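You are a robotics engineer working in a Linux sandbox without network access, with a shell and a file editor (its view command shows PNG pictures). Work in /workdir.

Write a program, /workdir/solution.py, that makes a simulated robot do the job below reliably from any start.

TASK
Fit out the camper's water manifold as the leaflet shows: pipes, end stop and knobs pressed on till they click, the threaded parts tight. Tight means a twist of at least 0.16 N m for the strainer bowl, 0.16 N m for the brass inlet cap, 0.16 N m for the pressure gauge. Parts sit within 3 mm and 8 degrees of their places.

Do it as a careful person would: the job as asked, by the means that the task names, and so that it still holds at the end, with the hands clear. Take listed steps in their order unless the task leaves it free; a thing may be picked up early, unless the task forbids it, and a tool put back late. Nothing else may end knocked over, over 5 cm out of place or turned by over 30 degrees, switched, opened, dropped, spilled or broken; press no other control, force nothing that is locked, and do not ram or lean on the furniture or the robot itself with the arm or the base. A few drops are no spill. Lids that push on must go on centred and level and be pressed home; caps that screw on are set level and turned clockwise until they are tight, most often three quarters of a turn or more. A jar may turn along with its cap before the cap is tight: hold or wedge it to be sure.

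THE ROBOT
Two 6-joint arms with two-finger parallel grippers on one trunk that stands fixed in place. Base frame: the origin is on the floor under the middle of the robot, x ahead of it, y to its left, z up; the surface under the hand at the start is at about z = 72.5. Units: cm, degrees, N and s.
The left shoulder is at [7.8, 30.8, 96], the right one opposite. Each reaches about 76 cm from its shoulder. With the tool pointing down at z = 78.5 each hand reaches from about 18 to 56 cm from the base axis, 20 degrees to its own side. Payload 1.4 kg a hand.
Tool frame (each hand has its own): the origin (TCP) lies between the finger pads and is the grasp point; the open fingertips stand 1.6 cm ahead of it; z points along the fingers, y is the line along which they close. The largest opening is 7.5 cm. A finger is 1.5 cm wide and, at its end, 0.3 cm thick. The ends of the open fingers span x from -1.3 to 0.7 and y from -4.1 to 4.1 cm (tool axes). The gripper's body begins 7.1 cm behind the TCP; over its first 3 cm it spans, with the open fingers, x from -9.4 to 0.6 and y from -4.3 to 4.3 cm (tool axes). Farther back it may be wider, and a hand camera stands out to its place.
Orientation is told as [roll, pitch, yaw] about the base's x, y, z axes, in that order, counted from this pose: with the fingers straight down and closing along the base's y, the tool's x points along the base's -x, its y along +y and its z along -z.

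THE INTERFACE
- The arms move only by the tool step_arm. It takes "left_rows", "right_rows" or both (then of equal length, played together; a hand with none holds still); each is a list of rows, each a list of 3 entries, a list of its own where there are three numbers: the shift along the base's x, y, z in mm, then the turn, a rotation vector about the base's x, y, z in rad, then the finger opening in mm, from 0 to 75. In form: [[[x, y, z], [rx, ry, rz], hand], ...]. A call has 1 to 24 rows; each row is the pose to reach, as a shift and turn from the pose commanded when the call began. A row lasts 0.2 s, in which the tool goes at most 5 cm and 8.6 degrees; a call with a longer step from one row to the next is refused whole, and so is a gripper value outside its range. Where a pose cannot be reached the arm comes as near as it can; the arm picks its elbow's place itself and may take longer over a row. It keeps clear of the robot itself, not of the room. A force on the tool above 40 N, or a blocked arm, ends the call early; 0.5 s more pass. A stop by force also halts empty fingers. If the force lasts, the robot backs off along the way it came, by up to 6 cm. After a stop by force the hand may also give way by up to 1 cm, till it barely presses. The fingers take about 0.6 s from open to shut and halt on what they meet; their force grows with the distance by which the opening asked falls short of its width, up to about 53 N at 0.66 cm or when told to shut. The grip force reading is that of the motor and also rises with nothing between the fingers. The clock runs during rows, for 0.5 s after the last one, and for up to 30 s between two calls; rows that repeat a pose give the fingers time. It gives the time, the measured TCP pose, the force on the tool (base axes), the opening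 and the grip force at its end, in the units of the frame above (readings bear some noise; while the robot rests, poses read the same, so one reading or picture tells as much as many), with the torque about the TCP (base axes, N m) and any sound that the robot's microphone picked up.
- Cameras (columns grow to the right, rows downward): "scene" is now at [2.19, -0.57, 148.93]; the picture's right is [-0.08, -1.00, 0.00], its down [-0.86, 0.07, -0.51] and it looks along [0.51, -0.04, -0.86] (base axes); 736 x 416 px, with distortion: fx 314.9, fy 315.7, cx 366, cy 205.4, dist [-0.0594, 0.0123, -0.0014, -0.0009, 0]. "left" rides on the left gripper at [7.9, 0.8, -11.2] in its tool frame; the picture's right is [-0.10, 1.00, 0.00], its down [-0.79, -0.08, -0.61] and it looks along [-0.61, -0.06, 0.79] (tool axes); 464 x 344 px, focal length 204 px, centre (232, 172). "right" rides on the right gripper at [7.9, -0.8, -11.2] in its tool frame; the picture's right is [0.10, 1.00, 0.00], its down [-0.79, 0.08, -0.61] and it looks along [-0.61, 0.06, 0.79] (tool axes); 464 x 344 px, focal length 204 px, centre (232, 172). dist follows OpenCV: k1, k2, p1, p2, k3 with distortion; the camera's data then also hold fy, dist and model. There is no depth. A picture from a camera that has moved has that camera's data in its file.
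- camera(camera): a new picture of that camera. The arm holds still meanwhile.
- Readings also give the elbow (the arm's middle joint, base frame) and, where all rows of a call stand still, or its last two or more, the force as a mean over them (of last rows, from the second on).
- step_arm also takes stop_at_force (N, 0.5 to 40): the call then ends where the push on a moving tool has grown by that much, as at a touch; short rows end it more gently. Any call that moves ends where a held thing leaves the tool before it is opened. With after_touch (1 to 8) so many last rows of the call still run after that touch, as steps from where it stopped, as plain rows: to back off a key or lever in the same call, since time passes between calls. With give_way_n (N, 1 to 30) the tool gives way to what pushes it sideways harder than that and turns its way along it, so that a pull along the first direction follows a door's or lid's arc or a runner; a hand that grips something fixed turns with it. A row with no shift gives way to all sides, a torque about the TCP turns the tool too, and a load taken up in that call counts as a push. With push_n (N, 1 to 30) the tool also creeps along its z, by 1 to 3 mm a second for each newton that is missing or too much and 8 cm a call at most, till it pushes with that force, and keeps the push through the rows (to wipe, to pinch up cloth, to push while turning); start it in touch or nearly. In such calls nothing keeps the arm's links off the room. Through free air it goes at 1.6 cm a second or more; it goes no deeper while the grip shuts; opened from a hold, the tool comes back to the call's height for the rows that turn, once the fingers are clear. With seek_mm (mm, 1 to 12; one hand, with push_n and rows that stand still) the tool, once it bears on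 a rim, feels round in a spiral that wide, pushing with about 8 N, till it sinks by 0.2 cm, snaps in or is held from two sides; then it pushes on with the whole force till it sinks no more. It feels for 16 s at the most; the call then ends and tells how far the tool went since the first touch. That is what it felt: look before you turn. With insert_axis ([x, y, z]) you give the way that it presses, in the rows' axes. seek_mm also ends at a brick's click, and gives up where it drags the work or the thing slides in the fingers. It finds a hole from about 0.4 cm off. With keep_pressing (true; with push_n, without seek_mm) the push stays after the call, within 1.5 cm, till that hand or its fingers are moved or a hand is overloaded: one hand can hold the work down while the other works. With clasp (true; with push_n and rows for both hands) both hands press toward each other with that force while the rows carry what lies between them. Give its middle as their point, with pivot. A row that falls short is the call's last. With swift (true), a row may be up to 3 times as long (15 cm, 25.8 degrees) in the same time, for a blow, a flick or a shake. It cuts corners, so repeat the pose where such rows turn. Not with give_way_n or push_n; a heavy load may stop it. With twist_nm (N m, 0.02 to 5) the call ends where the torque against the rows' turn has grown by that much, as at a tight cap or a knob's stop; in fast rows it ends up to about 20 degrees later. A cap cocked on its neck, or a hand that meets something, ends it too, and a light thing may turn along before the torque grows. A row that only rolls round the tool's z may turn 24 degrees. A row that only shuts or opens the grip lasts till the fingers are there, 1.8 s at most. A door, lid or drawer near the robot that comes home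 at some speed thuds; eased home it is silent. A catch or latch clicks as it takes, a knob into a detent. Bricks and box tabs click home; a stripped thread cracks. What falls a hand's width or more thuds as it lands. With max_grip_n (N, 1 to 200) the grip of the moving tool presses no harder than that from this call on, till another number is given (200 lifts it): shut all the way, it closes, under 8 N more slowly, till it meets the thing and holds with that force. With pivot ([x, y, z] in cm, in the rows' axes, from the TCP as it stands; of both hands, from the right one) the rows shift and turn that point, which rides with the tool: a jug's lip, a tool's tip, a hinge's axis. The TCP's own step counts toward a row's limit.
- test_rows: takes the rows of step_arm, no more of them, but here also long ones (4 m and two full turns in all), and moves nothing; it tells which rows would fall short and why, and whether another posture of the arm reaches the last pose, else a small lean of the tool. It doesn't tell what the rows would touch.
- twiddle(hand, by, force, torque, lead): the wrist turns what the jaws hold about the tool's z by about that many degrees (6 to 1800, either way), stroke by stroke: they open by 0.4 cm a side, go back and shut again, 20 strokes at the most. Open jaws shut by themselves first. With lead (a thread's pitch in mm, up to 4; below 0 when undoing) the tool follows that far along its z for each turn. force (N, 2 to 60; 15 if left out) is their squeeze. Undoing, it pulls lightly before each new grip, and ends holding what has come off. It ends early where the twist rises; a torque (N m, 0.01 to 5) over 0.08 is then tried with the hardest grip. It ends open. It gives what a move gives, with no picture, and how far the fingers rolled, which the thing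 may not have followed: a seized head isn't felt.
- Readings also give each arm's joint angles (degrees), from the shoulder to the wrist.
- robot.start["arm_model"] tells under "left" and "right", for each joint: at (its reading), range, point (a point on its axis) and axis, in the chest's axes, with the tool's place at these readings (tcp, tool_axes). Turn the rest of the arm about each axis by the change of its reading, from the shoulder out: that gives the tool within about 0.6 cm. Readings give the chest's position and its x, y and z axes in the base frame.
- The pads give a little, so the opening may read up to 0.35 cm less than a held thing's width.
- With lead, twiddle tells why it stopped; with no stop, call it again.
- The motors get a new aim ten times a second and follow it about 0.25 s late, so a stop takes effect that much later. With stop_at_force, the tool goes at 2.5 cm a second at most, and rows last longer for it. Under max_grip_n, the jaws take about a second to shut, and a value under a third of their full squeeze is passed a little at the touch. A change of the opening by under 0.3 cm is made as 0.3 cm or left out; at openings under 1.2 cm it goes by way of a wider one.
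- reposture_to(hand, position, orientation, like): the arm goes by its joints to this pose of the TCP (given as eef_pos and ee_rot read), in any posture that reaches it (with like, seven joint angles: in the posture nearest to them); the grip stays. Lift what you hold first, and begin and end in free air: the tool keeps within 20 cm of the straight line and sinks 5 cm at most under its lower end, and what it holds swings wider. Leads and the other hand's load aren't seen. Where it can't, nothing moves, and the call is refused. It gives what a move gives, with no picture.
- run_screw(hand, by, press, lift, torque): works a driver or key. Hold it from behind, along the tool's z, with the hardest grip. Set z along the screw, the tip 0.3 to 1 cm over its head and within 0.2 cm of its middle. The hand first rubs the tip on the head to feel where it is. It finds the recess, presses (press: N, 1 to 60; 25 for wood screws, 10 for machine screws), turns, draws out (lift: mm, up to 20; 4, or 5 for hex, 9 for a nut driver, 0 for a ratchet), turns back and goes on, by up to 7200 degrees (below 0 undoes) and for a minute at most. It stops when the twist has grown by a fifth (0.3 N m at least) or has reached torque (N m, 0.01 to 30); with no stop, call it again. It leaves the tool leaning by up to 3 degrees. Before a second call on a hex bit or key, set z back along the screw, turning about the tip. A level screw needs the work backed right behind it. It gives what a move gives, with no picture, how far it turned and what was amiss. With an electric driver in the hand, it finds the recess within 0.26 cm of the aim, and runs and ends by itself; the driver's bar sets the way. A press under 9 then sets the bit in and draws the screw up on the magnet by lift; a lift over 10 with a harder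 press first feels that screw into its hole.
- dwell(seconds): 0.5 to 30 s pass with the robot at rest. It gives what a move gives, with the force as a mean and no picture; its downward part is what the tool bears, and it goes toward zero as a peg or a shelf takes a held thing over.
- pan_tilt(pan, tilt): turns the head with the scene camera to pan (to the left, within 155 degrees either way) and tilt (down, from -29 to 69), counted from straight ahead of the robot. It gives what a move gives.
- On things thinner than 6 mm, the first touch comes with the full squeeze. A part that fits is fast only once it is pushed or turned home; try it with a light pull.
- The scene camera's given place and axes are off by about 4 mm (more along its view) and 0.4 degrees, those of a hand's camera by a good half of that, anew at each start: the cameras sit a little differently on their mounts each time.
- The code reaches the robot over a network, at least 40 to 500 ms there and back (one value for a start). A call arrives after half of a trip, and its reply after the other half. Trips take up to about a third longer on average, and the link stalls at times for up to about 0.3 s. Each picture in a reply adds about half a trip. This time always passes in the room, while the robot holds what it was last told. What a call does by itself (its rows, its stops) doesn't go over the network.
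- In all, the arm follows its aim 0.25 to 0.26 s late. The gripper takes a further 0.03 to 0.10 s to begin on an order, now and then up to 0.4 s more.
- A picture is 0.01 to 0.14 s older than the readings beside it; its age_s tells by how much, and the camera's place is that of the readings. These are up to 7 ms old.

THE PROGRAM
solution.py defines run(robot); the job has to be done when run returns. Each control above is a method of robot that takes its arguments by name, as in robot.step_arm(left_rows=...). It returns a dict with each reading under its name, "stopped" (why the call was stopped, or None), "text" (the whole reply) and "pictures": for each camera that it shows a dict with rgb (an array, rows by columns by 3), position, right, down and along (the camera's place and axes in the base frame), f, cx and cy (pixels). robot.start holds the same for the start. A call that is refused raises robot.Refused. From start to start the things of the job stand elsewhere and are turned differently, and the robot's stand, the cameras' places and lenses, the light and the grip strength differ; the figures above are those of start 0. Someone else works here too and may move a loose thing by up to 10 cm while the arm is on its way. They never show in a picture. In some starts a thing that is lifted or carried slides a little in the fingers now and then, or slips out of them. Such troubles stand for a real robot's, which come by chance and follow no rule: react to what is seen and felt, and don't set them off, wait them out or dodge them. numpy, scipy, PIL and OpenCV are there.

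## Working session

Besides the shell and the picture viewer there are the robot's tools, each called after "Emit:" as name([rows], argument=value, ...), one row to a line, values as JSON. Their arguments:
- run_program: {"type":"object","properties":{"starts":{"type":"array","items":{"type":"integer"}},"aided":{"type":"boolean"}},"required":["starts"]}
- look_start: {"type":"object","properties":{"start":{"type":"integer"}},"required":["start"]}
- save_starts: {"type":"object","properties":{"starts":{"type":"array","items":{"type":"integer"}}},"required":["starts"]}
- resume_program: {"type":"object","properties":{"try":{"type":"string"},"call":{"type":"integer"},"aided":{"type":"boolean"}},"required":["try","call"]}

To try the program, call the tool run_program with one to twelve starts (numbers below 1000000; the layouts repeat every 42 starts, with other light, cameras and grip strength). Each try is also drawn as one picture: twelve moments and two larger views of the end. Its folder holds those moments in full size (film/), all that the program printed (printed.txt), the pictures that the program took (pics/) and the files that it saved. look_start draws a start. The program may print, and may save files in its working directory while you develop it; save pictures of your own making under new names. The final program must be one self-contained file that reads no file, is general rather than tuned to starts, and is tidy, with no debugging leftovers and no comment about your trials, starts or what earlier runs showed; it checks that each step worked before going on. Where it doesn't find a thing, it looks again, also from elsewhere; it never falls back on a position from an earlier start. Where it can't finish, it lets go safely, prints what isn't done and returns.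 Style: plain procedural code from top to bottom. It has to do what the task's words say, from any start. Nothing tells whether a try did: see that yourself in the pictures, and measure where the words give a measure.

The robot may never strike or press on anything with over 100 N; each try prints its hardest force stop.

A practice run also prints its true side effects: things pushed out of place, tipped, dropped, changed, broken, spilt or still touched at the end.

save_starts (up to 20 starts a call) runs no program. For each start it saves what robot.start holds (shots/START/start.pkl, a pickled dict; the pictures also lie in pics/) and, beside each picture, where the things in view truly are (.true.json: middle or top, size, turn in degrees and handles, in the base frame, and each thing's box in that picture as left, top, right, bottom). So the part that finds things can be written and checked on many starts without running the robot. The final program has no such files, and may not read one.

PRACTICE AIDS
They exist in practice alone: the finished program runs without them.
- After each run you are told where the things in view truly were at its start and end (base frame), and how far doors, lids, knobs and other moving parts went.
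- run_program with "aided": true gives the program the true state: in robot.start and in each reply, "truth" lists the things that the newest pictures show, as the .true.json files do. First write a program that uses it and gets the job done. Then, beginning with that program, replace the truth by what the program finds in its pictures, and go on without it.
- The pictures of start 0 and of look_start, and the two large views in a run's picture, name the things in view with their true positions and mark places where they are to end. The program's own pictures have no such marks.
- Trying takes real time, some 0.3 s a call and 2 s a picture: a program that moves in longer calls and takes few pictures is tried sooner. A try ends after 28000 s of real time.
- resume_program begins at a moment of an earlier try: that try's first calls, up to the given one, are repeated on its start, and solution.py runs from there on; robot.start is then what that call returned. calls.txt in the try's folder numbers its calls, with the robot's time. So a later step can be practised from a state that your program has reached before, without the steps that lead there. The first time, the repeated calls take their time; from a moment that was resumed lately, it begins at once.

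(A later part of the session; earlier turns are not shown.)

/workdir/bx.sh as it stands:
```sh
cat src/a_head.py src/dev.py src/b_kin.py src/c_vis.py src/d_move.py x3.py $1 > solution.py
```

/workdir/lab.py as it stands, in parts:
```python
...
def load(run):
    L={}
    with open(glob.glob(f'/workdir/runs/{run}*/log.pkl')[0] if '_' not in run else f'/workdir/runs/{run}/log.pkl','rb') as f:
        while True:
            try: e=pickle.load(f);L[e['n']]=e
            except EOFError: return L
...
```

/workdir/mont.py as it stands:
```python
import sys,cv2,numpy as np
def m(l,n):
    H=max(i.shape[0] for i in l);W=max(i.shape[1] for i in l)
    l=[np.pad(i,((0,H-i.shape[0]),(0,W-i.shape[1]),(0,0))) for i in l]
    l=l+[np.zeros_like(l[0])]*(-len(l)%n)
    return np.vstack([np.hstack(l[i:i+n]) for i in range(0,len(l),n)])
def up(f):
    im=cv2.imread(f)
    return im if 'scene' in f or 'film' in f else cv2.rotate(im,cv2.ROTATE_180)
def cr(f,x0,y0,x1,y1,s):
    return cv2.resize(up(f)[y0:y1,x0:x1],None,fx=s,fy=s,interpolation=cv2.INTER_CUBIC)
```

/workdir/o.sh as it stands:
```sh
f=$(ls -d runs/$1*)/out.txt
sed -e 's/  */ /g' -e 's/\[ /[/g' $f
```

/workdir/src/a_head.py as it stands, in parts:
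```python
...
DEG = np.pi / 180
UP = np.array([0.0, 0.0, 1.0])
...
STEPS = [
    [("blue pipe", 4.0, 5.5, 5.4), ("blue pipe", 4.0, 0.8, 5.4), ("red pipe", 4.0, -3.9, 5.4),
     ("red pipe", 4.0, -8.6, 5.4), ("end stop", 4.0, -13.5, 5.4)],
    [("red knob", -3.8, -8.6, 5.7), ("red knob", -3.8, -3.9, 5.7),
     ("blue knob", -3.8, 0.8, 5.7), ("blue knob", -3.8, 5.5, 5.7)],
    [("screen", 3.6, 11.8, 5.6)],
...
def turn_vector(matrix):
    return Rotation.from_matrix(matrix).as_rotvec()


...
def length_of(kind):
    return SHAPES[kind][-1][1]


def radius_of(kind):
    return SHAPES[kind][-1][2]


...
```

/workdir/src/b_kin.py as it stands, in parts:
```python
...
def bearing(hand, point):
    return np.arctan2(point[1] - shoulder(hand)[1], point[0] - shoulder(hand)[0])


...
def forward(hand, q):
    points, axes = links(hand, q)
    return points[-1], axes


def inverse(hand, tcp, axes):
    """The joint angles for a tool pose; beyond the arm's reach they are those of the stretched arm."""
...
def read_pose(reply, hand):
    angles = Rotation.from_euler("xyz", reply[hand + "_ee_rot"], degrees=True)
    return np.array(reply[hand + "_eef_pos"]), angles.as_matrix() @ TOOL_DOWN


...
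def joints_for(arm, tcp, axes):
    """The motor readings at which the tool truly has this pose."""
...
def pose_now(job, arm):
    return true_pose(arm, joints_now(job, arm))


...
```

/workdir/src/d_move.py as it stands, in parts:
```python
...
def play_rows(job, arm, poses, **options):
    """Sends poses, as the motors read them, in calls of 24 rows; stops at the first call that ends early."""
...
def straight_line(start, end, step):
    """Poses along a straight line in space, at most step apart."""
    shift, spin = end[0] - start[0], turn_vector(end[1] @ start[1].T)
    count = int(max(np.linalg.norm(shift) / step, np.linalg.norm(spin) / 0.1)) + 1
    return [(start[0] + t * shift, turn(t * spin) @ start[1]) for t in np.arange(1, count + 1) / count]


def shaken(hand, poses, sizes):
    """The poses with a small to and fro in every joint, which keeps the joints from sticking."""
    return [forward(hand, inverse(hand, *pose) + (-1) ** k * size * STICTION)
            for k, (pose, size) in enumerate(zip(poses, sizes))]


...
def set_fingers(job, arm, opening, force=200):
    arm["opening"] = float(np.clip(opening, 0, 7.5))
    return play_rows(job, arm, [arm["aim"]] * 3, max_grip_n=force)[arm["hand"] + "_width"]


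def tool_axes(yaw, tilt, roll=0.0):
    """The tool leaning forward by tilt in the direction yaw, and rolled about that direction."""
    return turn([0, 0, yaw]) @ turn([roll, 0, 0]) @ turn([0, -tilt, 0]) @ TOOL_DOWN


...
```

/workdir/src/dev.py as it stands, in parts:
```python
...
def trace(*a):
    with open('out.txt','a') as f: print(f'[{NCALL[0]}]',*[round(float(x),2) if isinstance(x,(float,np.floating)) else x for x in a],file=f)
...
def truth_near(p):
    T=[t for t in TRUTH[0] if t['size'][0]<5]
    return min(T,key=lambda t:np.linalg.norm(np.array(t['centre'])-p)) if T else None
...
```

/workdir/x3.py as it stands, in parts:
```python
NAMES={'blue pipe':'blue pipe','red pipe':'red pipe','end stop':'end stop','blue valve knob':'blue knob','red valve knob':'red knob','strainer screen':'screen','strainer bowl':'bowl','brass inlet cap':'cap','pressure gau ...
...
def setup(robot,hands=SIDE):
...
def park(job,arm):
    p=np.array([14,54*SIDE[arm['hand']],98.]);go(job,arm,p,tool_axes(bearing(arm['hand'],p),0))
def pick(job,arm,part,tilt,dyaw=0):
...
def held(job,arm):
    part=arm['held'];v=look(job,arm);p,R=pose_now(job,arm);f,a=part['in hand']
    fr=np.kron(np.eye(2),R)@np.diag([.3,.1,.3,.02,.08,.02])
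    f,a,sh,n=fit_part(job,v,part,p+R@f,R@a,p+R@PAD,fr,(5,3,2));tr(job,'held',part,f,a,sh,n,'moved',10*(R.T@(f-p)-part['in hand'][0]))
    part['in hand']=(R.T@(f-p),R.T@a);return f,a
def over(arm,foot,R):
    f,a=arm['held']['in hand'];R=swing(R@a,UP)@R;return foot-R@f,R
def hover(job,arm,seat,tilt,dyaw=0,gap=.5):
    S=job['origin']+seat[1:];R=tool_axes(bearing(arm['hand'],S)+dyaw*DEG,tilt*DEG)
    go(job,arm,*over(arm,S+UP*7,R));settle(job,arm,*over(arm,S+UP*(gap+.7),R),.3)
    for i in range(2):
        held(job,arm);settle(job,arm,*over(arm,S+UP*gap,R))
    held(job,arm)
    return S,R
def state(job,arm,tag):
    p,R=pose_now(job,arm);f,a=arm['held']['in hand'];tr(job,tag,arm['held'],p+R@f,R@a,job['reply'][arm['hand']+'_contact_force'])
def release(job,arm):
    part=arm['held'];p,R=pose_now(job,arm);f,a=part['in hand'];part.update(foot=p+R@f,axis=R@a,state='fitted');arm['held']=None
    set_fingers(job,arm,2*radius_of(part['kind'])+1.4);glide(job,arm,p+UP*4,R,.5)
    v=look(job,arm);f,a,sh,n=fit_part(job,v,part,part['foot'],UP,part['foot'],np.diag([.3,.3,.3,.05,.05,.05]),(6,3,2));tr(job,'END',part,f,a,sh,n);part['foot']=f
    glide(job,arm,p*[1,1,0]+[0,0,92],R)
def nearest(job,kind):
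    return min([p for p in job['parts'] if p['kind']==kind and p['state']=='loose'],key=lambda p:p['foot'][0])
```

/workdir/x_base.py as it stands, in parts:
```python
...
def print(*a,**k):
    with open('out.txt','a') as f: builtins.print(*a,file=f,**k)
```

```bash
cd /workdir && sh o.sh 009 | awk -F'[][]' '$2>=135 && $2<=143' | grep settle; sh o.sh 009 | grep -v "settle\|locate" | awk -F'[][]' '$2>=262' | sed -e 's/turn //' | cut -c1-200 | awk 'NR<62'
```

```text
[137] settle [-1.4 1.18 -0.06]
[139] settle [1.84 -0.11 22.87]
[140] settle [1.74 -0.11 22.87]
[141] settle [1.74 -0.01 22.77]
[269] see cap foot [-15.08 -20.03 0.18] ax [0.1 0. ] 0.95 202 | err mm [0.2 3.7 2.1] tilt 0 72.5 yaw -22.0
[271] see2 cap foot [-15.05 -19.97 0.2 ] ax [0.1 0. ] 0.72 188 | err mm [0.5 4.3 2.3] tilt 0 72.5 yaw -22.0
[272] in hand [0.01 0. 1.96] [-0. 0. -1.]
[279] END cap foot [-18.28 4.92 0.3 ] ax [0.6 0.6] 0.97 210 | err mm [-0.7 1.3 3.4] tilt 0 72.5 yaw 10.0
[286] see cap foot [-18.17 4.9 0.23] ax [0.1 -0.1] 0.91 194 | err mm [0.3 1. 2.7] tilt 0 72.5 yaw 10.0
[288] see2 cap foot [-18.23 4.74 0.27] ax [0.1 -0. ] 0.86 217 | err mm [-0.3 -0.6 3. ] tilt 0 72.5 yaw 10.0
[289] in hand [0.06 -0. 2.11] [-0.09 0. -1. ]
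[294] held cap foot [-4.41 11.9 6.38] ax [1.3 -0.3] 1.0 98 moved [0.64 0.05 -0.84] | err mm [0.1 0.9 1.2] tilt 1 78.7 yaw 56.0
[296] held cap foot [-4.2 11.77 5.72] ax [0.3 -0.2] 0.94 89 moved [0.04 -0.02 0.01] | err mm [0. 0.7 1.5] tilt 1 78.0 yaw 55.0
[299] held cap foot [-4.26 11.79 5.78] ax [0. 0.] 0.91 87 moved [0.02 0.04 -0.05] | err mm [0.4 0.9 1.1] tilt 2 78.1 yaw 55.0
[300] touch cap foot [-4.13 11.78 5.74] ax [-0.2 0.2] [-2.0, -0.2, 0.0] | err mm [0.7 1.9 0.8] tilt 2 78.1 yaw 55.0
[301] touch cap foot [-3.76 11.65 5.43] ax [-0.9 0.5] [-1.0, 1.0, 1.6] | err mm [0.3 1.5 0.7] tilt 2 77.8 yaw 55.0
[302] touch cap foot [-3.75 11.67 5.37] ax [-0.9 0.5] [1.7, -0.3, 5.8] | err mm [0.4 1.7 0.1] tilt 2 77.8 yaw 55.0
[303] touch cap foot [-3.71 11.68 5.27] ax [-1.1 0.4] [-1.2, 0.1, 8.2] | err mm [0.8 1.8 -1. ] tilt 1 77.8 yaw 55.0
[304] 0 0 36.0 1 [77.8, 79.4] [45.2, 14.3, 78.6] F [-5.3, 1.1, 7.1] M [0.12, 0.04, 0.06]
[305] 0 1 16.0 0 [77.8, 79.3] [44.9, 14.4, 78.5] F [-1.0, -0.9, 8.5] M [0.15, -0.03, 0.11]
[306] 0 2 -5.0 0 [77.4, 78.9] [45.0, 14.7, 78.1] F [0.6, -0.7, 8.2] M [0.08, -0.02, 0.07]
[311] 1 0 -24.0 0 [77.3, 78.9] [45.0, 14.6, 78.1] F [-2.0, 0.0, -0.3] M [0.24, 0.04, 0.11]
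[312] 1 1 -44.0 0 [77.3, 78.8] [45.0, 14.6, 78.1] F [-3.8, 1.0, -0.2] M [0.01, -0.18, 0.08]
[313] 1 2 -64.0 0 [77.3, 78.8] [45.0, 14.6, 78.1] F [-1.0, -0.5, 0.6] M [0.15, -0.39, 0.09]
[317] 2 0 -82.0 0 [77.3, 78.8] [45.0, 14.6, 78.1] F [-2.0, 0.0, 0.3] M [0.27, 0.04, 0.07]
[318] 2 1 -102.0 0 [77.3, 78.8] [45.0, 14.6, 78.1] F [-4.3, 0.2, -0.4] M [0.14, -0.26, 0.04]
[319] 2 2 -122.0 0 [77.3, 78.8] [45.0, 14.6, 78.0] F [2.5, -2.5, 0.5] M [0.03, -0.3, 0.07]
[323] 3 0 -141.0 0 [77.3, 78.8] [45.0, 14.6, 78.0] F [-5.2, 0.8, 0.0] M [0.07, -0.05, 0.08]
[324] 3 1 -161.0 0 [77.3, 78.8] [45.0, 14.6, 78.0] F [-0.9, 0.2, 0.4] M [0.13, -0.22, 0.04]
[325] 3 2 179.0 0 [77.2, 78.8] [45.0, 14.6, 78.0] F [-2.7, -0.8, 0.0] M [0.13, -0.35, 0.06]
[329] 4 0 160.0 0 [77.2, 78.7] [45.0, 14.5, 78.0] F [-2.7, 0.1, 0.4] M [0.24, 0.01, 0.08]
[330] 4 1 140.0 0 [77.2, 78.7] [45.0, 14.5, 78.0] F [-0.4, -1.7, -0.1] M [0.11, -0.18, 0.07]
[331] 4 2 120.0 0 [77.2, 78.7] [45.0, 14.6, 78.0] F [3.5, -1.2, -0.3] M [0.06, -0.13, 0.05]
[335] 5 0 101.0 0 [77.2, 78.7] [45.0, 14.5, 78.0] F [-5.1, 0.2, -0.4] M [0.3, 0.02, 0.08]
[336] 5 1 81.0 0 [77.2, 78.7] [45.0, 14.5, 77.9] F [-4.1, 0.2, -0.5] M [0.15, -0.05, 0.07]
[337] 5 2 62.0 0 [77.2, 78.7] [45.0, 14.5, 77.9] F [2.2, -1.9, -0.5] M [0.1, -0.25, 0.1]
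[341] 6 0 43.0 0 [77.2, 78.7] [45.0, 14.5, 77.9] F [-2.1, -1.3, -0.1] M [0.19, -0.18, 0.08]
[342] 6 1 23.0 0 [77.2, 78.7] [45.0, 14.5, 77.9] F [-4.7, -1.0, -0.5] M [0.25, -0.19, 0.07]
[343] 6 2 3.0 0 [77.1, 78.6] [45.0, 14.5, 77.9] F [-1.2, -0.8, -0.2] M [0.15, -0.35, 0.06]
[347] 7 0 -16.0 0 [77.1, 78.6] [45.0, 14.5, 77.9] F [-2.2, 0.0, 0.3] M [0.28, 0.02, 0.09]
[348] 7 1 -36.0 0 [77.1, 78.6] [45.0, 14.5, 77.9] F [-3.5, -0.2, -0.1] M [0.2, -0.11, 0.07]
[349] 7 2 -56.0 0 [77.1, 78.6] [45.0, 14.5, 77.9] F [1.9, -1.5, 0.7] M [0.03, -0.14, 0.08]
[353] 8 0 -75.0 0 [77.1, 78.6] [45.0, 14.5, 77.8] F [-1.6, -0.4, 0.0] M [0.14, 0.05, 0.05]
[354] 8 1 -95.0 0 [77.1, 78.6] [45.0, 14.5, 77.8] F [-0.4, -0.9, 1.3] M [0.04, -0.01, 0.05]
[355] 8 2 -114.0 0 [77.1, 78.6] [45.0, 14.5, 77.8] F [4.0, -3.0, 0.4] M [0.04, -0.08, 0.08]
[359] 9 0 -133.0 0 [77.1, 78.6] [45.0, 14.5, 77.8] F [-3.4, -0.2, -0.5] M [0.22, -0.05, 0.08]
[360] 9 1 -153.0 0 [77.0, 78.6] [45.0, 14.5, 77.8] F [-2.9, -0.2, 0.7] M [0.11, -0.16, 0.05]
[361] 9 2 -173.0 0 [77.0, 78.5] [45.0, 14.5, 77.8] F [4.4, -2.7, 0.4] M [0.05, 0.05, 0.07]
[365] 10 0 169.0 0 [77.0, 78.5] [45.0, 14.5, 77.8] F [0.9, -0.3, 0.4] M [0.05, 0.02, 0.03]
[366] 10 1 149.0 0 [77.0, 78.5] [45.0, 14.5, 77.8] F [-1.8, 0.1, 0.0] M [0.01, -0.02, 0.05]
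[367] 10 2 129.0 0 [77.0, 78.5] [45.0, 14.5, 77.8] F [-1.1, -1.0, 1.3] M [0.06, -0.01, 0.05]
[371] 11 0 129.0 0 [77.0, 78.5] [45.0, 14.5, 77.8] F [-4.7, 1.7, 1.3] M [0.01, 0.0, 0.05]
[372] 11 1 129.0 0 [77.0, 78.5] [45.0, 14.5, 77.8] F [-3.8, 1.0, 0.8] M [0.02, 0.01, 0.04]
[373] 11 2 129.0 0 [77.0, 78.5] [45.0, 14.5, 77.8] F [-0.1, -1.0, 2.8] M [0.01, 0.0, 0.02]
[376] >> {'max_grip_n': 200} ['stopped in row 3 (left hand): the held thing left the tool'] [44.58, 13.79, 80.57] F [-0.8, 0.0, 0.6] M [0.01, -0.05, -0.06] w 0.0 42.1
[379] END cap foot [-4.37 11.77 4.81] ax [1.5 0.3] 0.85 148 | err mm [-0.5 2.7 2.5] tilt 0 77.0 yaw 129.0
[385] see gauge foot [-11.76 -3.84 0.01] ax [-0. 0.] 0.62 158 | err mm [1.4 3.6 0.8] tilt 0 72.5 yaw 111.0
[388] see2 gauge foot [-11.76 -3.82 0.06] ax [-0.1 0. ] 0.66 209 | err mm [1.4 3.8 1.3] tilt 0 72.5 yaw 111.0
[389] in hand [0.15 -0. 3.49] [-0.09 -0. -1. ]
[394] held gauge foot [-3.95 -14.19 7.36] ax [-0.5 -0.7] 0.53 129 moved [4.93 -0.62 -5.86] | err mm [-1.7 -1.1 5.3] tilt 0 79.4 yaw 119.0
[396] held gauge foot [-3.77 -14.08 6.34] ax [0.1 0.2] 0.59 148 moved [0.46 0.03 -0.57] | err mm [-1.7 -1.8 5.1] tilt 1 78.3 yaw 119.0
[398] held gauge foot [-3.72 -13.98 6.33] ax [0.1 -0. ] 0.59 149 moved [0.03 0.01 -0.02] | err mm [-1.1 -1.8 5. ] tilt 1 78.3 yaw 119.0
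[399] touch gauge foot [-3.69 -14.02 6.29] ax [0. -0.1] [1.7, 0.6, 4.0] | err mm [-0.8 -2.2 4.6] tilt 1 78.3 yaw 119.0
[400] touch gauge foot [-3.71 -13.93 6.26] ax [-0. -0.2] [2.3, 1.9, 5.7] | err mm [-1.1 -1.3 4.3] tilt 1 78.3 yaw 119.0
[401] touch gauge foot [-3.7 -13.97 6.19] ax [-0.2 -0.2] [2.3, 2.0, 9.2] | err mm [-1.1 -1.8 3.6] tilt 1 78.3 yaw 119.0
```

```bash
cd /workdir && sh o.sh 009 | grep settle | sed 's/settle//' | tr '\n' ' '; cat > t3.py <<'E'
from lab import *
def moves(run):
    L={}
    with open(glob.glob(f'/workdir/runs/{run}*/moves.pkl')[0],'rb') as f:
        while True:
            try: e=pickle.load(f);L[e['n']]=e
            except EOFError: return L
if __name__=='__main__':
  M=moves('009')
  for n in [141]+list(range(97,104))+list(range(125,131))+[39,67,185,303,401,402]:
    e=M[n];h=e['hand'];qa=inverse(h,*e['aim']);q=inverse(h,*read_pose(e['r'],h));p,R=forward(h,q)
    J=np.array([np.r_[(forward(h,q+d)[0]-p)/100,turn_vector(forward(h,q+d)[1]@R.T)]*1e5 for d in np.eye(6)*1e-5]).T
    tau=-J.T@np.r_[e['r'][h+'_contact_force'],e['r'][h+'_moment']]
    print(n,(q/DEG).round(0),'dq',((qa-q)/DEG).round(1),'tau',tau.round(1),'K',(tau/(qa-q)).round(0))
E
echo; python t3.py
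```

```text
[20]  [0.14 -0.12 -0.23] [22]  [-1.96 0.65 -0.82] [23]  [0.04 -0.85 -0.02] [29]  [-0.46 0.14 0.25] [31]  [1.09 -0.53 -3.26] [32]  [0.29 1.17 4.84] [33]  [-0.21 -1.83 -5.16] [35]  [-0.18 -0.23 -4.94] [36]  [-0.08 0.87 1.86] [37]  [-1.28 -0.43 -2.14] [47]  [3.65 0.58 -61.13] [48]  [-3.35 -0.42 -2.63] [49]  [1.05 -0.42 0.07] [51]  [1.5 0.65 2.28] [52]  [-0.6 -0.25 -0.02] [58]  [0.8 -0.49 1.09] [60]  [-1.63 -0.65 -4.02] [61]  [0.87 -0.75 1.48] [62]  [1.67 1.05 2.78] [64]  [0.14 1.68 0.47] [65]  [0.84 0.08 0.87] [78]  [-1.28 0.56 -0.35] [80]  [-2.5 0.44 -0.94] [81]  [1.1 0.14 -0.44] [87]  [-0.33 0.25 -2.26] [89]  [1.42 1.68 0.36] [90]  [0.72 -1.42 -0.44] [91]  [-1.78 1.98 -1.84] [93]  [2.59 -1.64 2.71] [94]  [-1.51 1.76 -0.59] [95]  [-0.21 0.26 0.01] [110]  [-1.05 -0.78 -1. ] [112]  [0.23 -0.87 0.99] [118]  [-0.19 0.31 -0.74] [120]  [0.07 0.35 0.34] [122]  [-0.92 0.81 0.08] [123]  [-0.32 -0.09 -1.62] [137]  [-1.4 1.18 -0.06] [139]  [1.84 -0.11 22.87] [140]  [1.74 -0.11 22.87] [141]  [1.74 -0.01 22.77] [147]  [-3.58 0.3 -4.31] [148]  [1.12 -0.2 0.29] [150]  [-0.94 -0.19 -0.33] [152]  [-1.95 0.49 -5.18] [153]  [1.15 -0.21 4.72] [154]  [0.15 0.59 -1.48] [165]  [1.6 -0.73 2.61] [167]  [1.12 1.32 -1.17] [168]  [0.12 -0.38 1.43] [174]  [-1.5 -0.58 -1.5 ] [176]  [-1.67 0.75 -3.42] [177]  [-0.87 -1.15 0.08] [178]  [1.53 1.25 0.08] [180]  [-0.14 -0.34 -1.43] [266]  [-21.2 -16.57 -38.01] [267]  [-5.8 -2.07 -20.41] [268]  [0.6 -0.77 1.29] [270]  [0.98 -0.36 0.91] [285]  [1.41 -0.7 2.54] [287]  [-0.96 0.09 1.5 ] [293]  [-1.51 0.67 -1.95] [295]  [0.03 -0.36 -0.91] [297]  [-0.15 -0.78 -1.9 ] [298]  [-0.85 -0.38 -0.4 ] [384]  [1.4 -1.63 -2.14] [386]  [1.44 0.79 2.16] [387]  [-0.56 -0.21 0.46] [393]  [0.03 0.96 -2. ] [395]  [0.49 -0.63 -0.2 ] [397]  [0.49 0.67 0.48] 
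141 [ -7.   5.  61. -84.  -1.  -1.] dq [-0.1  6.2  1.2 -6.6  0.   0.1] tau [ 0.   0.2  0.  -0.1  0.  -0. ] K [-21.   2.   1.   1.  73. -22.]
97 [-43.  59. -35. -44.  -1.   0.] dq [ 0.2  0.3  0.2 -0.4 -0.2  0. ] tau [-0.2 -1.2 -2.3 -1.9 -0.   0. ] K [ -52. -202. -668.  289.   14.  104.]
98 [-43.  59. -34. -45.  -1.   0.] dq [ 0.   1.   0.6 -1.2 -0.1 -0. ] tau [ 0.   2.1  1.5  0.4  0.  -0. ] K [ 72. 120. 145. -21. -20.  32.]
99 [-43.  59. -34. -45.  -1.   0.] dq [-0.   1.7  1.4 -2.7 -0.1  0. ] tau [-0.3  2.5  0.6 -0.7 -0.1 -0. ] K [789.  86.  25.  15.  99. -19.]
100 [-43.  59. -34. -46.  -1.   0.] dq [ 0.1  2.7  1.6 -3.7 -0.1 -0.1] tau [0.2 5.4 3.3 0.7 0.  0. ] K [131. 113. 121. -11. -25. -18.]
101 [-43.  59. -33. -46.  -1.   0.] dq [ 0.1  3.8  1.5 -4.6 -0.1 -0.1] tau [ 0.1  5.2  1.8 -0.9  0.1 -0. ] K [102.  79.  69.  11. -29.  17.]
102 [-43.  59. -34. -46.  -1.   0.] dq [ 0.2  4.4  2.4 -6.2 -0.1 -0.1] tau [ 0.3  6.7  2.5 -0.9  0.1  0. ] K [ 85.  87.  61.   8. -53. -41.]
103 [-43.  59. -33. -47.  -1.   0.] dq [ 0.1  5.7  2.  -7.   0.  -0.1] tau [-0.2  7.5  2.3 -1.5 -0.  -0. ] K [-258.   76.   64.   12. -282.   23.]
125 [-39.  53. -24. -47.  -1.  -0.] dq [ 0.1  0.6  0.  -0.5 -0.1  0.1] tau [-0.1  0.2  0.2  0.  -0.1  0. ] K [-101.   22.  266.   -5.   27.   27.]
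126 [-39.  53. -23. -47.  -1.   0.] dq [ 0.1  1.2  0.4 -1.4 -0.2 -0. ] tau [0.2 1.9 1.  0.  0.  0. ] K [ 89.  93. 128.  -2.  -9.  -9.]
127 [-39.  53. -23. -48.  -1.   0.] dq [ 0.1  2.   1.1 -2.9 -0.1  0. ] tau [-0.1  4.2  2.6  0.5  0.   0. ] K [-96. 121. 132. -10.  -6.  52.]
128 [-39.  53. -23. -48.  -1.   0.] dq [ 0.1  2.9  1.6 -4.1 -0.1 -0.1] tau [-0.4  5.3  3.1  0.4 -0.1  0.1] K [-174.  106.  110.   -5.   70.  -42.]
129 [-39.  53. -22. -49.  -1.   0.] dq [ 0.1  4.1  1.5 -5.  -0.1 -0.1] tau [ 0.2  5.4  2.3 -0.5  0.1 -0. ] K [  62.   76.   89.    6. -101.    5.]
130 [-39.  53. -22. -49.  -1.   0.] dq [ 0.   5.2  1.4 -6.   0.  -0.1] tau [ 0.6  7.4  2.9 -0.9  0.1 -0. ] K [719.  82. 115.   8. 253.  14.]
39 [ 41.  63. -44. -55.  -2.  -2.] dq [-0.1  0.3  1.4 -2.4  0.4  0.1] tau [-0.6  2.2  2.1  1.3 -0.1  0.1] K [285. 375.  87. -30. -22.  38.]
67 [ 37.  53. -28. -62.  -2.  -2.] dq [-0.1  1.7  1.6 -1.4  0.  -0.1] tau [-0.4  4.9  3.5  1.3 -0.1  0. ] K [ 278.  160.  126.  -53. -536.  -19.]
185 [-22.  36.  10. -82.  15.  24.] dq [ 0.2  2.1  0.9 -0.7 -0.4 -0. ] tau [ 0.1  2.   0.8 -0.1 -0.1  0.1] K [  19.   56.   49.    6.   19. -169.]
303 [-21.  41.  -1. -52.   2.  23.] dq [-0.1  2.4  1.3 -2.5  0.  -0. ] tau [ 0.1  2.9  1.3 -0.4  0.1 -0. ] K [-69.  69.  57.  10. 163.  34.]
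401 [ 29.  47. -15. -40.  -0.  21.] dq [ 0.1  1.7  1.7 -3.2 -0.1 -0. ] tau [-0.3  4.2  3.   0.5 -0.  -0. ] K [-285.  143.   97.   -9.   10.   30.]
402 [ 29.  47. -15. -40.  -0.  21.] dq [ 0.1  2.2  2.2 -4.1 -0.1 -0. ] tau [-0.3  4.7  2.8  0.1  0.  -0. ] K [-247.  125.   73.   -1.   -2.   50.]
```

```bash
cd /workdir && cat >> src/b_kin.py <<'E'

def leaning(hand, q, point, force):
    """The pose to ask for so that the soft joints, held at q, push down at this point of the tool."""
    def height(angles):
        tcp, axes = forward(hand, angles)
        return (tcp + axes @ point)[2]

    levers = np.array([height(q + step) - height(q) for step in 1e-4 * np.eye(6)]) * 100
    return forward(hand, q - force * levers / STIFFNESS)

E
sed -i 's/^STICTION = .*/&\nSTIFFNESS = np.array([80, 80, 80, 10, 10, 10])/' src/a_head.py
cat > x3c.py <<'E'
def lean(arm,foot,R,F):
    return leaning(arm['hand'],joints_for(arm,*over(arm,foot,R)),arm['held']['in hand'][0],F)
def foot_now(job,arm):
    p,R=pose_now(job,arm);return p+R@arm['held']['in hand'][0]
def enter(job,arm,S,R,off,size):
    h=arm['hand'];T=S+np.r_[off,0]
    z0=foot_now(job,arm)[2]-S[2]
    P=[lean(arm,T+UP*.6,R,0)]*4+[lean(arm,T+UP*z,R,0) for z in np.linspace(.6,-.1,10)]+[lean(arm,T-UP*.1,R,F) for F in np.linspace(0,1.5,9)]
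    play_rows(job,arm,shaken(h,P,[size]*99)+P[-1:]);state(job,arm,f'ENTER {off} {size}')
    for rad in(.25,.45):
        if foot_now(job,arm)[2]<S[2]-.3: return True
        P=[lean(arm,T-UP*.1+rad*np.array([np.cos(a),np.sin(a),0]),R,.8) for a in np.linspace(0,6.3,23)]
        play_rows(job,arm,shaken(h,P,[size]*99)+[lean(arm,T-UP*.1,R,1.5)]);state(job,arm,f'   ring {rad}')
    return foot_now(job,arm)[2]<S[2]-.3
def lift(job,arm,S,R):
    e=lean(arm,S+UP*.8,R,0);w=straight_line(arm['aim'],e,.2)+[e]*4
    play_rows(job,arm,shaken(arm['hand'],w,[1.5]*99)+[e]);held(job,arm)
def run(robot):
    job=setup(robot);arm=job['arms']['left']
    for p,t in (([24,30,76],0),([26,30,76],0),([28,30,76],0),([29,30,76],15),([31,30,76],15),([33,30,76],15),([26,5,76],0),([24,5,76],0),([22,5,76],0),([33,30,76],45),([36,30,76],45)):
        R=tool_axes(bearing('left',p),t*DEG);r=robot.test_rows(left_rows=[[(10*(p-arm['aim'][0])).tolist(),turn_vector(R@arm['aim'][1].T).tolist(),40]]);trace(p,t,p+R@[8.6,.8,-12.1],r['text'][:250])
    for h,seat,tilt,gap in(('right',STEPS[0][3],30,.6),('left',STEPS[1][2],25,.6),('left',STEPS[2][0],25,.6),('left',STEPS[3][0],25,3.5),('left',STEPS[4][1],10,.6),('right',STEPS[4][0],5,.6)):
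        if h!=arm['hand']: park(job,arm)
        arm=job['arms'][h];part=nearest(job,seat[0]);k=seat[0];thread=k in('bowl','cap','gauge')
        pick(job,arm,part,tilt);S,R=hover(job,arm,seat,tilt,30*thread,gap)
        if gap>1: lift(job,arm,S,R)
        for i,(off,size) in enumerate([([0,0],1.3),([.25,0],1.8),([0,.25],1.8),([-.25,0],1.3),([0,-.25],1.3),([0,0],1.8),([0,0],1.8),([0,0],1.8)]):
            ok=enter(job,arm,S,R,off,size)
            if i>=5 and ok: break
            lift(job,arm,S,R)
        if not ok: trace('FAIL');return
        if not thread:
            Z=job['origin']+[*seat[1:3],dict(pipe=3.7,knob=4.85,screen=4.2)[k.split()[-1]]];F0=0
            for F in np.arange(2.5,5.1 if k=='screen' else 33,2.5):
                P=[lean(arm,Z,R,f) for f in np.linspace(F0,F,6)];F0=F
                r=play_rows(job,arm,shaken(h,P,[1.3]*99)+P[-1:]);state(job,arm,f'F{F}')
                if r['stopped'] or 'heard' in r['text']: break
            play_rows(job,arm,straight_line(arm['aim'],lean(arm,Z,R,0),1.5))
        else:
            y0=bearing(h,S);grip=12 if k!='cap' else 16;hits=0;trace('grip',set_fingers(job,arm,0,grip),job['reply'][h+'_grasp_force'])
            def arc(a,b,n,z,F): return [lean(arm,np.r_[S[:2],z],tool_axes(y0+y*DEG,tilt*DEG),F) for y in np.linspace(a,b,n)]
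            for n in range(22):
                z=truth_near(S+UP*(length_of(k)/2))['foot_top_z'][0];z=[t for t in TRUTH[0] if NAMES.get(t['name'])==k][0]['foot_top_z'][0]
                r=play_rows(job,arm,arc(30,-40,16,z,2 if n==0 else .5),**({'twist_nm':.3} if hits<2 else {}));t=[t for t in TRUTH[0] if NAMES.get(t['name'])==k][0]
                Rr=pose_now(job,arm)[1]
                trace('turn',n,t['yaw'],t['tilt'],t['foot_top_z'][0],t['centre'],'hand',(np.arctan2(-Rr[0,1],Rr[1,1])-y0)/DEG,'dz',foot_now(job,arm)-np.r_[S[:2],z],'M',r[h+'_moment'])
                hits+=bool(r['stopped']) or hits>=2
                if hits>4 or 'crack' in r['text']: break
                if hits>2: grip*=1.8
                set_fingers(job,arm,2*radius_of(k)+1.6)
                P=arc((np.arctan2(-Rr[0,1],Rr[1,1])-y0)/DEG,30,12,z,0);P+=P[-1:]*10
                play_rows(job,arm,shaken(h,P,np.r_[[1.5]*12,np.linspace(2,.8,9),0]));set_fingers(job,arm,0,grip)
        release(job,arm)
    park(job,arm)
E
sh bx.sh x3c.py
```

```text
(no output)
```

Emit:
run_program(starts=[0], aided=true)

```text
start 0: the program ran to its end; ended at 820 s after 267 calls; force stops 0; side effects: wm bowl is still touched; picture: runs/010_start0/film.png
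truly, at the start (base frame, cm): strainer screen middle [57.3, 30.2, 74.3], turned -94.0 degrees; blue pipe middle [41.6, -29.5, 76.3], turned -91.0 degrees; blue valve knob middle [42.0, 17.3, 73.6], turned 163.0 degrees; blue pipe middle [47.0, -29.5, 76.3], turned -91.0 degrees; blue valve knob middle [43.2, 26.9, 73.6], turned -168.0 degrees; red pipe middle [41.5, -36.1, 76.3], turned -91.0 degrees; red valve knob middle [35.1, 10.2, 73.6], turned 39.0 degrees; red pipe middle [46.9, -36.1, 76.3], turned -91.0 degrees; red valve knob middle [48.9, 23.5, 73.6], turned -159.0 degrees; strainer bowl middle [56.9, 16.8, 74.7], turned -18.0 degrees; brass inlet cap middle [33.6, -6.8, 73.2], turned -131.0 degrees; pressure gauge middle [34.3, -27.0, 74.2], turned 2.0 degrees; parts board middle [47.0, -32.8, 73.5], turned -91.0 degrees; manifold panel middle [49.3, -7.0, 75.4], turned -90.0 degrees
truly, at the end (base frame, cm): strainer screen middle [53.0, 4.8, 78.5], turned -127.0 degrees; blue pipe middle [41.6, -29.4, 76.3], turned -91.0 degrees; blue valve knob middle [45.6, -6.1, 78.4], turned 141.0 degrees; blue pipe middle [47.0, -29.5, 76.3], turned -91.0 degrees; red pipe middle [53.3, -15.5, 79.4], turned -64.0 degrees; red valve knob middle [35.1, 10.2, 73.6], turned 39.0 degrees; red pipe middle [46.9, -36.1, 76.3], turned -91.0 degrees; red valve knob middle [48.9, 23.5, 73.6], turned -159.0 degrees; end stop middle [62.0, -34.5, 73.5], turned 26.0 degrees; strainer bowl middle [53.1, 4.9, 79.5], turned -9.0 degrees; brass inlet cap middle [33.6, -6.8, 73.2], turned -131.0 degrees; pressure gauge middle [34.3, -27.0, 74.2], turned 2.0 degrees; manifold panel middle [49.5, -6.9, 75.4], turned -90.0 degrees; leaflet middle [78.6, -14.2, 85.8], turned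 -97.0 degrees; pump head middle [37.5, -70.0, 75.0], turned -90.0 degrees; parts board middle [46.9, -32.8, 73.5], turned -91.0 degrees
```

```bash
cd /workdir && sh o.sh 010 | grep -v "settle\|locate\|held\|see" | sed -e 's/\(red\|blue\) //' -e 's/ yaw .*//' -e 's/ax \[[^]]*\]//' -e 's/err mm//' | cut -c1-210
```

```text
[5] lens 0.97 [0.09 -0.09 -0.51 0. 0. 0. ]
[9] [0.34 -1.73 -0.35 -1.28 -0.39 4.81 0.12 0.26 0.5 ] [-0.3 0.18 0.13]
[13] lens 0.98 [0.11 -0.2 -0.4 0. 0. 0. ]
[17] [0.3 -1.76 -0.08 -2.09 -0.73 0.62 0.12 0.28 0.5 ] [-0.28 0.09 0.3 ]
[18] [24, 30, 76] 0 [15.4 30.8 88.1] every row is in reach
[18] [26, 30, 76] 0 [17.4 30.8 88.1] every row is in reach
[18] [28, 30, 76] 0 [19.4 30.8 88.1] every row is in reach
[18] [29, 30, 76] 15 [17.56 30.8 85.46] left hand would fall short: row 1 (row 1: the arm would meet the robot's body; short by 2.3 cm and 5.0 degrees; no clear posture reaches the last pose from here; it does 
[18] [31, 30, 76] 15 [19.56 30.8 85.46] every row is in reach
[18] [33, 30, 76] 15 [21.56 30.8 85.46] every row is in reach
[18] [26, 5, 76] 0 [21.25 12.22 88.1 ] left hand would fall short: row 1 (row 1: the arm would meet the robot's body; short by 37.1 cm and 80.0 degrees; another posture of the arm reaches the last pose)
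[18] [24, 5, 76] 0 [19.62 12.45 88.1 ] left hand would fall short: row 1 (row 1: the arm would meet the robot's body; short by 37.2 cm and 82.0 degrees; another posture of the arm reaches the last pose)
[18] [22, 5, 76] 0 [18.04 12.67 88.1 ] left hand would fall short: row 1 (row 1: the arm would meet the robot's body; short by 37.3 cm and 86.0 degrees; no clear posture reaches the last pose from here; it does
[18] [33, 30, 76] 45 [18.36 30.8 78.47] left hand would fall short: row 1 (row 1: the arm would meet the robot's body; short by 10.2 cm and 22.0 degrees; another posture of the arm reaches the last pose)
[18] [36, 30, 76] 45 [21.36 30.8 78.47] left hand would fall short: row 1 (row 1: the arm would meet the robot's body; short by 10.2 cm and 21.0 degrees; another posture of the arm reaches the last pose)
[27] in hand [2.56 -0. 5.55] [-0.5 0. -0.87]
[40] ENTER [0, 0] 1.3 pipe foot [3.75 -8.73 5.21]  [-2.0, -0.8, 1.0] |  [0.8 -0.2 -0.4] tilt 2 77.8
[41] ring 0.25 pipe foot [3.85 -8.64 5.13]  [3.1, 1.2, 0.3] |  [0.9 0.6 -0.2] tilt 1 77.7
[42] ring 0.45 pipe foot [3.92 -8.66 5.08]  [1.9, 0.8, 1.6] |  [0.6 0.3 -0.7] tilt 1 77.6
[45] ENTER [0.25, 0] 1.8 pipe foot [3.84 -8.68 5.05]  [-0.5, 1.0, 1.1] |  [-0.1 0.3 -1. ] tilt 1 77.6
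[48] ENTER [0, 0.25] 1.8 pipe foot [3.81 -8.55 5.24]  [2.0, 0.6, 1.1] |  [0.3 -0.4 -0.1] tilt 2 77.8
[49] ring 0.25 pipe foot [3.82 -8.53 5.05]  [0.6, 1.0, 0.1] |  [-0.5 1.7 -0. ] tilt 1 77.6
[52] ENTER [-0.25, 0] 1.3 pipe foot [3.63 -8.63 5.35]  [1.5, 0.7, 0.8] |  [0.3 0.7 -0. ] tilt 2 77.9
[53] ring 0.25 pipe foot [3.67 -8.65 5.31]  [1.5, 0.2, 0.7] |  [-0.1 1.6 -0.4] tilt 1 77.8
[54] ring 0.45 pipe foot [3.85 -8.59 5.08]  [5.6, 2.3, 0.5] |  [-0.4 1. -0.7] tilt 2 77.6
[57] ENTER [0, -0.25] 1.3 pipe foot [3.63 -8.82 5.17]  [-0.2, -0.2, -0.5] |  [-0.3 -0.1 -0.8] tilt 6 77.6
[58] ring 0.25 pipe foot [3.67 -8.86 5.05]  [3.6, 1.7, 0.3] |  [0.2 -0.7 0. ] tilt 6 77.5
[61] ENTER [0, 0] 1.8 pipe foot [3.75 -8.73 5.23]  [0.0, 0.6, 1.0] |  [1.8 -0.1 -1.2] tilt 3 77.8
[62] ring 0.25 pipe foot [3.86 -8.62 5.09]  [-0.1, -0.5, 0.9] |  [0.9 0.8 -0.6] tilt 2 77.6
[63] F2.5 pipe foot [3.92 -8.66 3.65]  [-1.3, -0.7, 0.6] |  [1.2 0.4 -1. ] tilt 3 76.2
[64] F5.0 pipe foot [3.89 -8.72 3.59]  [-1.6, -0.7, 4.8] |  [0.9 -0.1 -1.6] tilt 3 76.2
[65] F7.5 pipe foot [3.84 -8.7 3.56]  [0.1, 0.3, 5.4] |  [0.5 0.1 -1.9] tilt 3 76.2
[66] F10.0 pipe foot [3.82 -8.72 3.47]  [1.0, 0.8, 9.4] |  [-0.6 -0.1 -2.8] tilt 3 76.2
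[67] F12.5 pipe foot [3.72 -8.72 3.4 ]  [0.5, 0.2, 11.6] |  [-0.6 -0.1 -3.5] tilt 3 76.2
[68] F15.0 pipe foot [3.62 -8.89 3.33]  [0.3, -0.6, 13.5] |  [-2.4 -1.8 -4.2] tilt 3 76.2
[69] F17.5 pipe foot [3.53 -8.92 3.24]  [-1.1, 0.3, 15.7] |  [-3.2 -2. -4.1] tilt 3 76.1
[70] F20.0 pipe foot [3.34 -8.97 3.06]  [0.2, 0.0, 18.6] |  [-4. -2.4 -5.9] tilt 3 76.1
[71] >> {} ['heard: snap'] [52.18, -16.06, 81.15] F [0.9, 0.3, 20.3] M [-0.04, 0.11, -0.06] w 1.45 52.8
[71] F22.5 pipe foot [3.25 -8.9 2.93]  [0.9, 0.3, 20.3] |  [-5.6 -1.7 -7.2] tilt 2 76.1
[75] END pipe foot [4.07 -8.59 3.59]  0.88 157 |  [0.7 0.2 -0.6] tilt 0 76.1
[85] in hand [0.57 0. 2.62] [-0.42 -0. -0.91]
[98] ENTER [0, 0] 1.3 knob foot [-3.86 1.04 5.6 ]  [-0.6, -0.3, 1.0] |  [0.5 1.3 -1.3] tilt 1 78.2
[99] ring 0.25 knob foot [-3.85 0.86 5.43]  [0.2, -0.1, -0.2] |  [-0.4 0.5 -0.9] tilt 1 78.0
[100] ring 0.45 knob foot [-3.69 0.97 5.49]  [0.1, 0.0, -0.4] |  [0.1 1.6 -1.3] tilt 1 78.0
[103] ENTER [0.25, 0] 1.8 knob foot [-3.74 0.91 5.57]  [0.4, 0.7, 0.0] |  [-0.3 0.1 -0.5] tilt 1 78.1
[104] ring 0.25 knob foot [-3.76 0.95 5.17]  [1.8, -2.7, -0.7] |  [0.6 1.4 -0.6] tilt 1 77.7
[107] ENTER [0, 0.25] 1.8 knob foot [-3.8 1.05 5.7 ]  [-1.6, 1.4, 0.5] |  [0. 0.5 -1.2] tilt 1 78.2
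[108] ring 0.25 knob foot [-3.76 0.86 5.43]  [3.0, -3.9, -0.3] |  [0.5 0.6 -1. ] tilt 1 77.9
[109] ring 0.45 knob foot [-3.82 0.82 5.27]  [4.3, -3.9, -0.6] |  [-0.1 0.3 -0.5] tilt 1 77.8
[112] ENTER [-0.25, 0] 1.3 knob foot [-3.99 0.85 5.64]  [0.9, -1.1, 1.0] |  [0.1 0.5 -0.8] tilt 1 78.2
[113] ring 0.25 knob foot [-3.95 0.9 5.61]  [2.1, -1.5, 1.9] |  [0.5 1. -1.2] tilt 1 78.2
[114] ring 0.45 knob foot [-3.78 0.9 5.19]  [4.7, -5.0, -0.5] |  [1.2 1. -0.3] tilt 1 77.7
[117] ENTER [0, -0.25] 1.3 knob foot [-3.91 0.81 5.61]  [-0.1, -1.0, 0.2] |  [-0.1 -1. -0.2] tilt 1 78.1
[118] ring 0.25 knob foot [-3.94 0.68 5.47]  [-1.4, 1.5, -0.1] |  [-0.3 -1.3 -0.6] tilt 1 78.0
[119] ring 0.45 knob foot [-3.58 0.38 5.74]  [3.1, -2.6, 2.3] |  [0.2 -0.2 -0.8] tilt 1 78.3
[122] ENTER [0, 0] 1.8 knob foot [-3.88 1. 5.64]  [-2.2, 3.3, 1.1] |  [1.3 1. -0.9] tilt 2 78.2
[123] ring 0.25 knob foot [-3.77 0.81 5.46]  [3.9, -4.6, 0.8] |  [0.3 0. -0.7] tilt 2 78.0
[124] ring 0.45 knob foot [-3.64 0.77 5.63]  [2.7, -3.0, 1.7] |  [-0.3 -0.3 -1. ] tilt 1 78.2
[127] ENTER [0, 0] 1.8 knob foot [-3.79 0.93 5.54]  [3.1, -2.5, -0.2] |  [1.1 0.3 -0.9] tilt 1 78.1
[128] ring 0.25 knob foot [-3.86 0.79 5.31]  [4.4, -4.3, 0.2] |  [-0.6 -0.1 -0.2] tilt 1 77.8
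[129] F2.5 knob foot [-3.83 0.85 4.85]  [1.4, -1.0, 1.5] |  [0.7 0.6 -0.8] tilt 1 77.4
[130] F5.0 knob foot [-3.9 0.83 4.79]  [3.2, -1.5, 4.5] |  [-0. 0.3 -1.3] tilt 1 77.4
[131] F7.5 knob foot [-3.98 0.8 4.72]  [-2.2, 1.4, 5.1] |  [-0.7 -0. -2. ] tilt 1 77.4
[132] F10.0 knob foot [-3.94 0.89 4.65]  [2.3, -2.8, 10.7] |  [-0.4 0.9 -2.7] tilt 1 77.4
[133] F12.5 knob foot [-4.09 0.91 4.58]  [-2.7, 2.4, 9.9] |  [-1.9 1. -3.5] tilt 0 77.4
[134] F15.0 knob foot [-4.15 0.93 4.52]  [-2.1, 2.8, 12.5] |  [-2.4 1.3 -4.1] tilt 0 77.4
[135] F17.5 knob foot [-4.25 0.91 4.46]  [-0.5, 0.2, 15.9] |  [-3.4 1.1 -4.6] tilt 0 77.4
[136] F20.0 knob foot [-4.22 1.04 4.41]  [-1.5, 2.2, 18.2] |  [-3. 2.4 -5.1] tilt 0 77.4
[137] >> {} ['heard: snap'] [44.97, -5.78, 79.45] F [-1.5, 1.3, 19.8] M [-0.18, -0.17, 0.02] w 2.9 53.0
[137] F22.5 knob foot [-4.29 1. 4.26]  [-1.5, 1.3, 19.8] |  [-4.6 2. -5.6] tilt 0 77.3
[141] END knob foot [-3.85 0.88 4.84]  0.57 99 |  [-0.5 0.8 0.2] tilt 0 77.3
[150] in hand [1.08 0. 3.24] [-0.43 0. -0.9 ]
[163] ENTER [0, 0] 1.3 screen foot [3.38 11.89 5.48]  [2.4, -1.5, 0.7] |  [-0.1 0.8 -0.6] tilt 1 77.9
[164] ring 0.25 screen foot [3.4 11.99 5.27]  [2.0, -1.4, 0.7] |  [0.2 0.8 0.3] tilt 1 77.7
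[167] ENTER [0.25, 0] 1.8 screen foot [3.76 11.9 5.47]  [1.0, -0.8, -0.3] |  [2.6 -1. -1.6] tilt 3 78.0
[168] ring 0.25 screen foot [3.86 11.7 5.09]  [4.7, -1.4, 0.0] |  [2.6 -1.9 -1.5] tilt 3 77.6
[171] ENTER [0, 0.25] 1.8 screen foot [3.44 12.22 5.51]  [0.8, -1.1, -0.2] |  [3.6 -2.9 -2.3] tilt 3 78.1
[172] ring 0.25 screen foot [3.53 12.04 5.5 ]  [3.6, -2.5, 1.7] |  [3.4 -2.6 -2.4] tilt 3 78.1
[173] ring 0.45 screen foot [3.98 11.85 5.17]  [3.1, -2.2, 0.5] |  [3.8 -1.4 -1.7] tilt 2 77.8
[176] ENTER [-0.25, 0] 1.3 screen foot [3.18 11.89 5.53]  [0.3, 0.2, 1.3] |  [3.9 -1.2 -2.1] tilt 3 78.1
[177] ring 0.25 screen foot [3.46 11.8 5.52]  [3.1, -0.9, 2.8] |  [4.6 0. -2.2] tilt 3 78.1
[178] ring 0.45 screen foot [3.6 11.67 5.49]  [0.5, -0.3, 2.2] |  [3.9 -1.2 -1.5] tilt 2 78.1
[181] ENTER [0, -0.25] 1.3 screen foot [3.39 11.63 5.53]  [2.5, -1.0, 0.4] |  [3. -1.7 -2. ] tilt 4 78.1
[182] ring 0.25 screen foot [3.77 11.53 5.65]  [1.1, 0.3, 0.9] |  [3.7 -0.7 -1.9] tilt 3 78.2
[183] ring 0.45 screen foot [3.69 11.52 5.35]  [4.1, -1.9, 0.2] |  [2.9 -1.9 -1.8] tilt 3 77.9
[186] ENTER [0, 0] 1.8 screen foot [3.49 11.85 5.48]  [2.4, -1.3, 1.9] |  [4. -0.5 -2.5] tilt 3 78.1
[187] ring 0.25 screen foot [3.81 11.84 5.27]  [0.5, 0.8, 0.7] |  [4. -0.7 -1.6] tilt 3 77.9
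[188] F2.5 screen foot [3.88 11.68 4.38]  [1.8, -1.6, 1.6] |  [3.6 -1.1 -2.6] tilt 2 77.0
[189] F5.0 screen foot [3.81 11.65 4. ]  [-2.9, 0.5, 2.6] |  [2.8 -1.4 -2.4] tilt 2 76.7
[193] END screen foot [3.39 11.97 4.4 ]  0.57 120 |  [-1.2 1.5 1.6] tilt 0 76.7
[203] in hand [1.31 0. 3.96] [-0.42 0. -0.91]
[217] ENTER [0, 0] 1.3 bowl foot [3.44 11.68 4.88]  [0.4, 0.2, -1.1] |  [-1.5 -1.2 0.3] tilt 0 77.3
[218] ring 0.25 bowl foot [3.52 11.83 4.89]  [4.4, -2.7, 2.3] |  [-0.7 0.4 0.4] tilt 0 77.3
[219] ring 0.45 bowl foot [3.5 11.78 4.91]  [6.0, -4.6, 2.3] |  [-0.8 -0.1 0.6] tilt 0 77.3
[222] ENTER [0.25, 0] 1.8 bowl foot [3.64 11.77 5.03]  [2.5, -1.7, -0.1] |  [-0.4 -0.3 0.8] tilt 1 77.4
[223] ring 0.25 bowl foot [3.56 11.79 4.89]  [1.2, -0.6, 3.2] |  [-2.1 -0.2 0.4] tilt 0 77.3
[224] ring 0.45 bowl foot [3.63 11.84 4.9 ]  [5.4, -4.5, 3.3] |  [-1.4 0.4 0.5] tilt 0 77.3
[227] ENTER [0, 0.25] 1.8 bowl foot [3.64 11.79 5.06]  [-0.4, 0.4, -0.3] |  [-1.6 0.1 2.1] tilt 0 77.3
[228] ring 0.25 bowl foot [3.63 11.75 5.09]  [5.1, -2.6, 1.5] |  [-1.7 -0.3 2.4] tilt 0 77.3
[229] ring 0.45 bowl foot [3.66 11.84 5.09]  [6.3, -3.5, 3.2] |  [-1.5 0.6 2.4] tilt 0 77.3
[232] ENTER [-0.25, 0] 1.3 bowl foot [3.2 11.72 5.07]  [1.3, -0.9, 0.6] |  [-2.9 -0.8 0.2] tilt 1 77.5
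[233] ring 0.25 bowl foot [3.42 11.81 4.86]  [0.0, -0.3, 0.5] |  [-3.7 -0.9 0.1] tilt 0 77.3
[234] ring 0.45 bowl foot [3.47 11.93 4.85]  [0.8, -1.9, 2.6] |  [-3.3 0.2 -0. ] tilt 0 77.3
[237] ENTER [0, -0.25] 1.3 bowl foot [3.54 11.6 5.02]  [1.7, -0.8, 1.2] |  [-1.5 -1. -0.3] tilt 1 77.5
[238] ring 0.25 bowl foot [3.75 11.45 4.99]  [0.7, -0.5, 1.7] |  [-1.5 -0.6 -0.6] tilt 0 77.5
[239] ring 0.45 bowl foot [3.97 11.48 4.98]  [-1.2, -0.8, 2.3] |  [-1.4 -0.2 -0.7] tilt 0 77.5
[242] ENTER [0, 0] 1.8 bowl foot [3.62 11.7 5. ]  [3.8, -2.7, 1.0] |  [-2.8 -2. 0.5] tilt 4 77.3
[243] ring 0.25 bowl foot [3.64 11.71 4.98]  [-6.1, 2.2, -0.5] |  [-2.6 -1.8 0.3] tilt 4 77.3
[244] ring 0.45 bowl foot [3.57 11.73 5.1 ]  [7.9, -4.7, 2.9] |  [-3.2 -1.8 2.5] tilt 0 77.3
[247] ENTER [0, 0] 1.8 bowl foot [3.48 11.83 4.87]  [5.5, -3.4, 2.3] |  [-4.1 0.3 0.2] tilt 0 77.3
[248] ring 0.25 bowl foot [3.4 11.67 4.9 ]  [6.3, -4.1, 3.8] |  [-4.8 -1.3 0.5] tilt 0 77.3
[249] ring 0.45 bowl foot [3.48 11.8 4.89]  [6.9, -4.7, 3.5] |  [-4. 0. 0.4] tilt 0 77.3
[252] ENTER [0, 0] 1.8 bowl foot [3.66 11.71 5.62]  [-1.5, 1.3, 2.3] |  [-2. -1.5 7.7] tilt 0 77.3
[253] ring 0.25 bowl foot [3.02 12.14 4.78]  [-0.8, 0.7, -0.7] |  [-7.8 2.4 -0.7] tilt 0 77.3
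[254] ring 0.45 bowl foot [3.67 11.69 5.66]  [-1.6, -0.3, 3.3] |  [-1.9 -1.7 8.1] tilt 0 77.3
[256] FAIL
```

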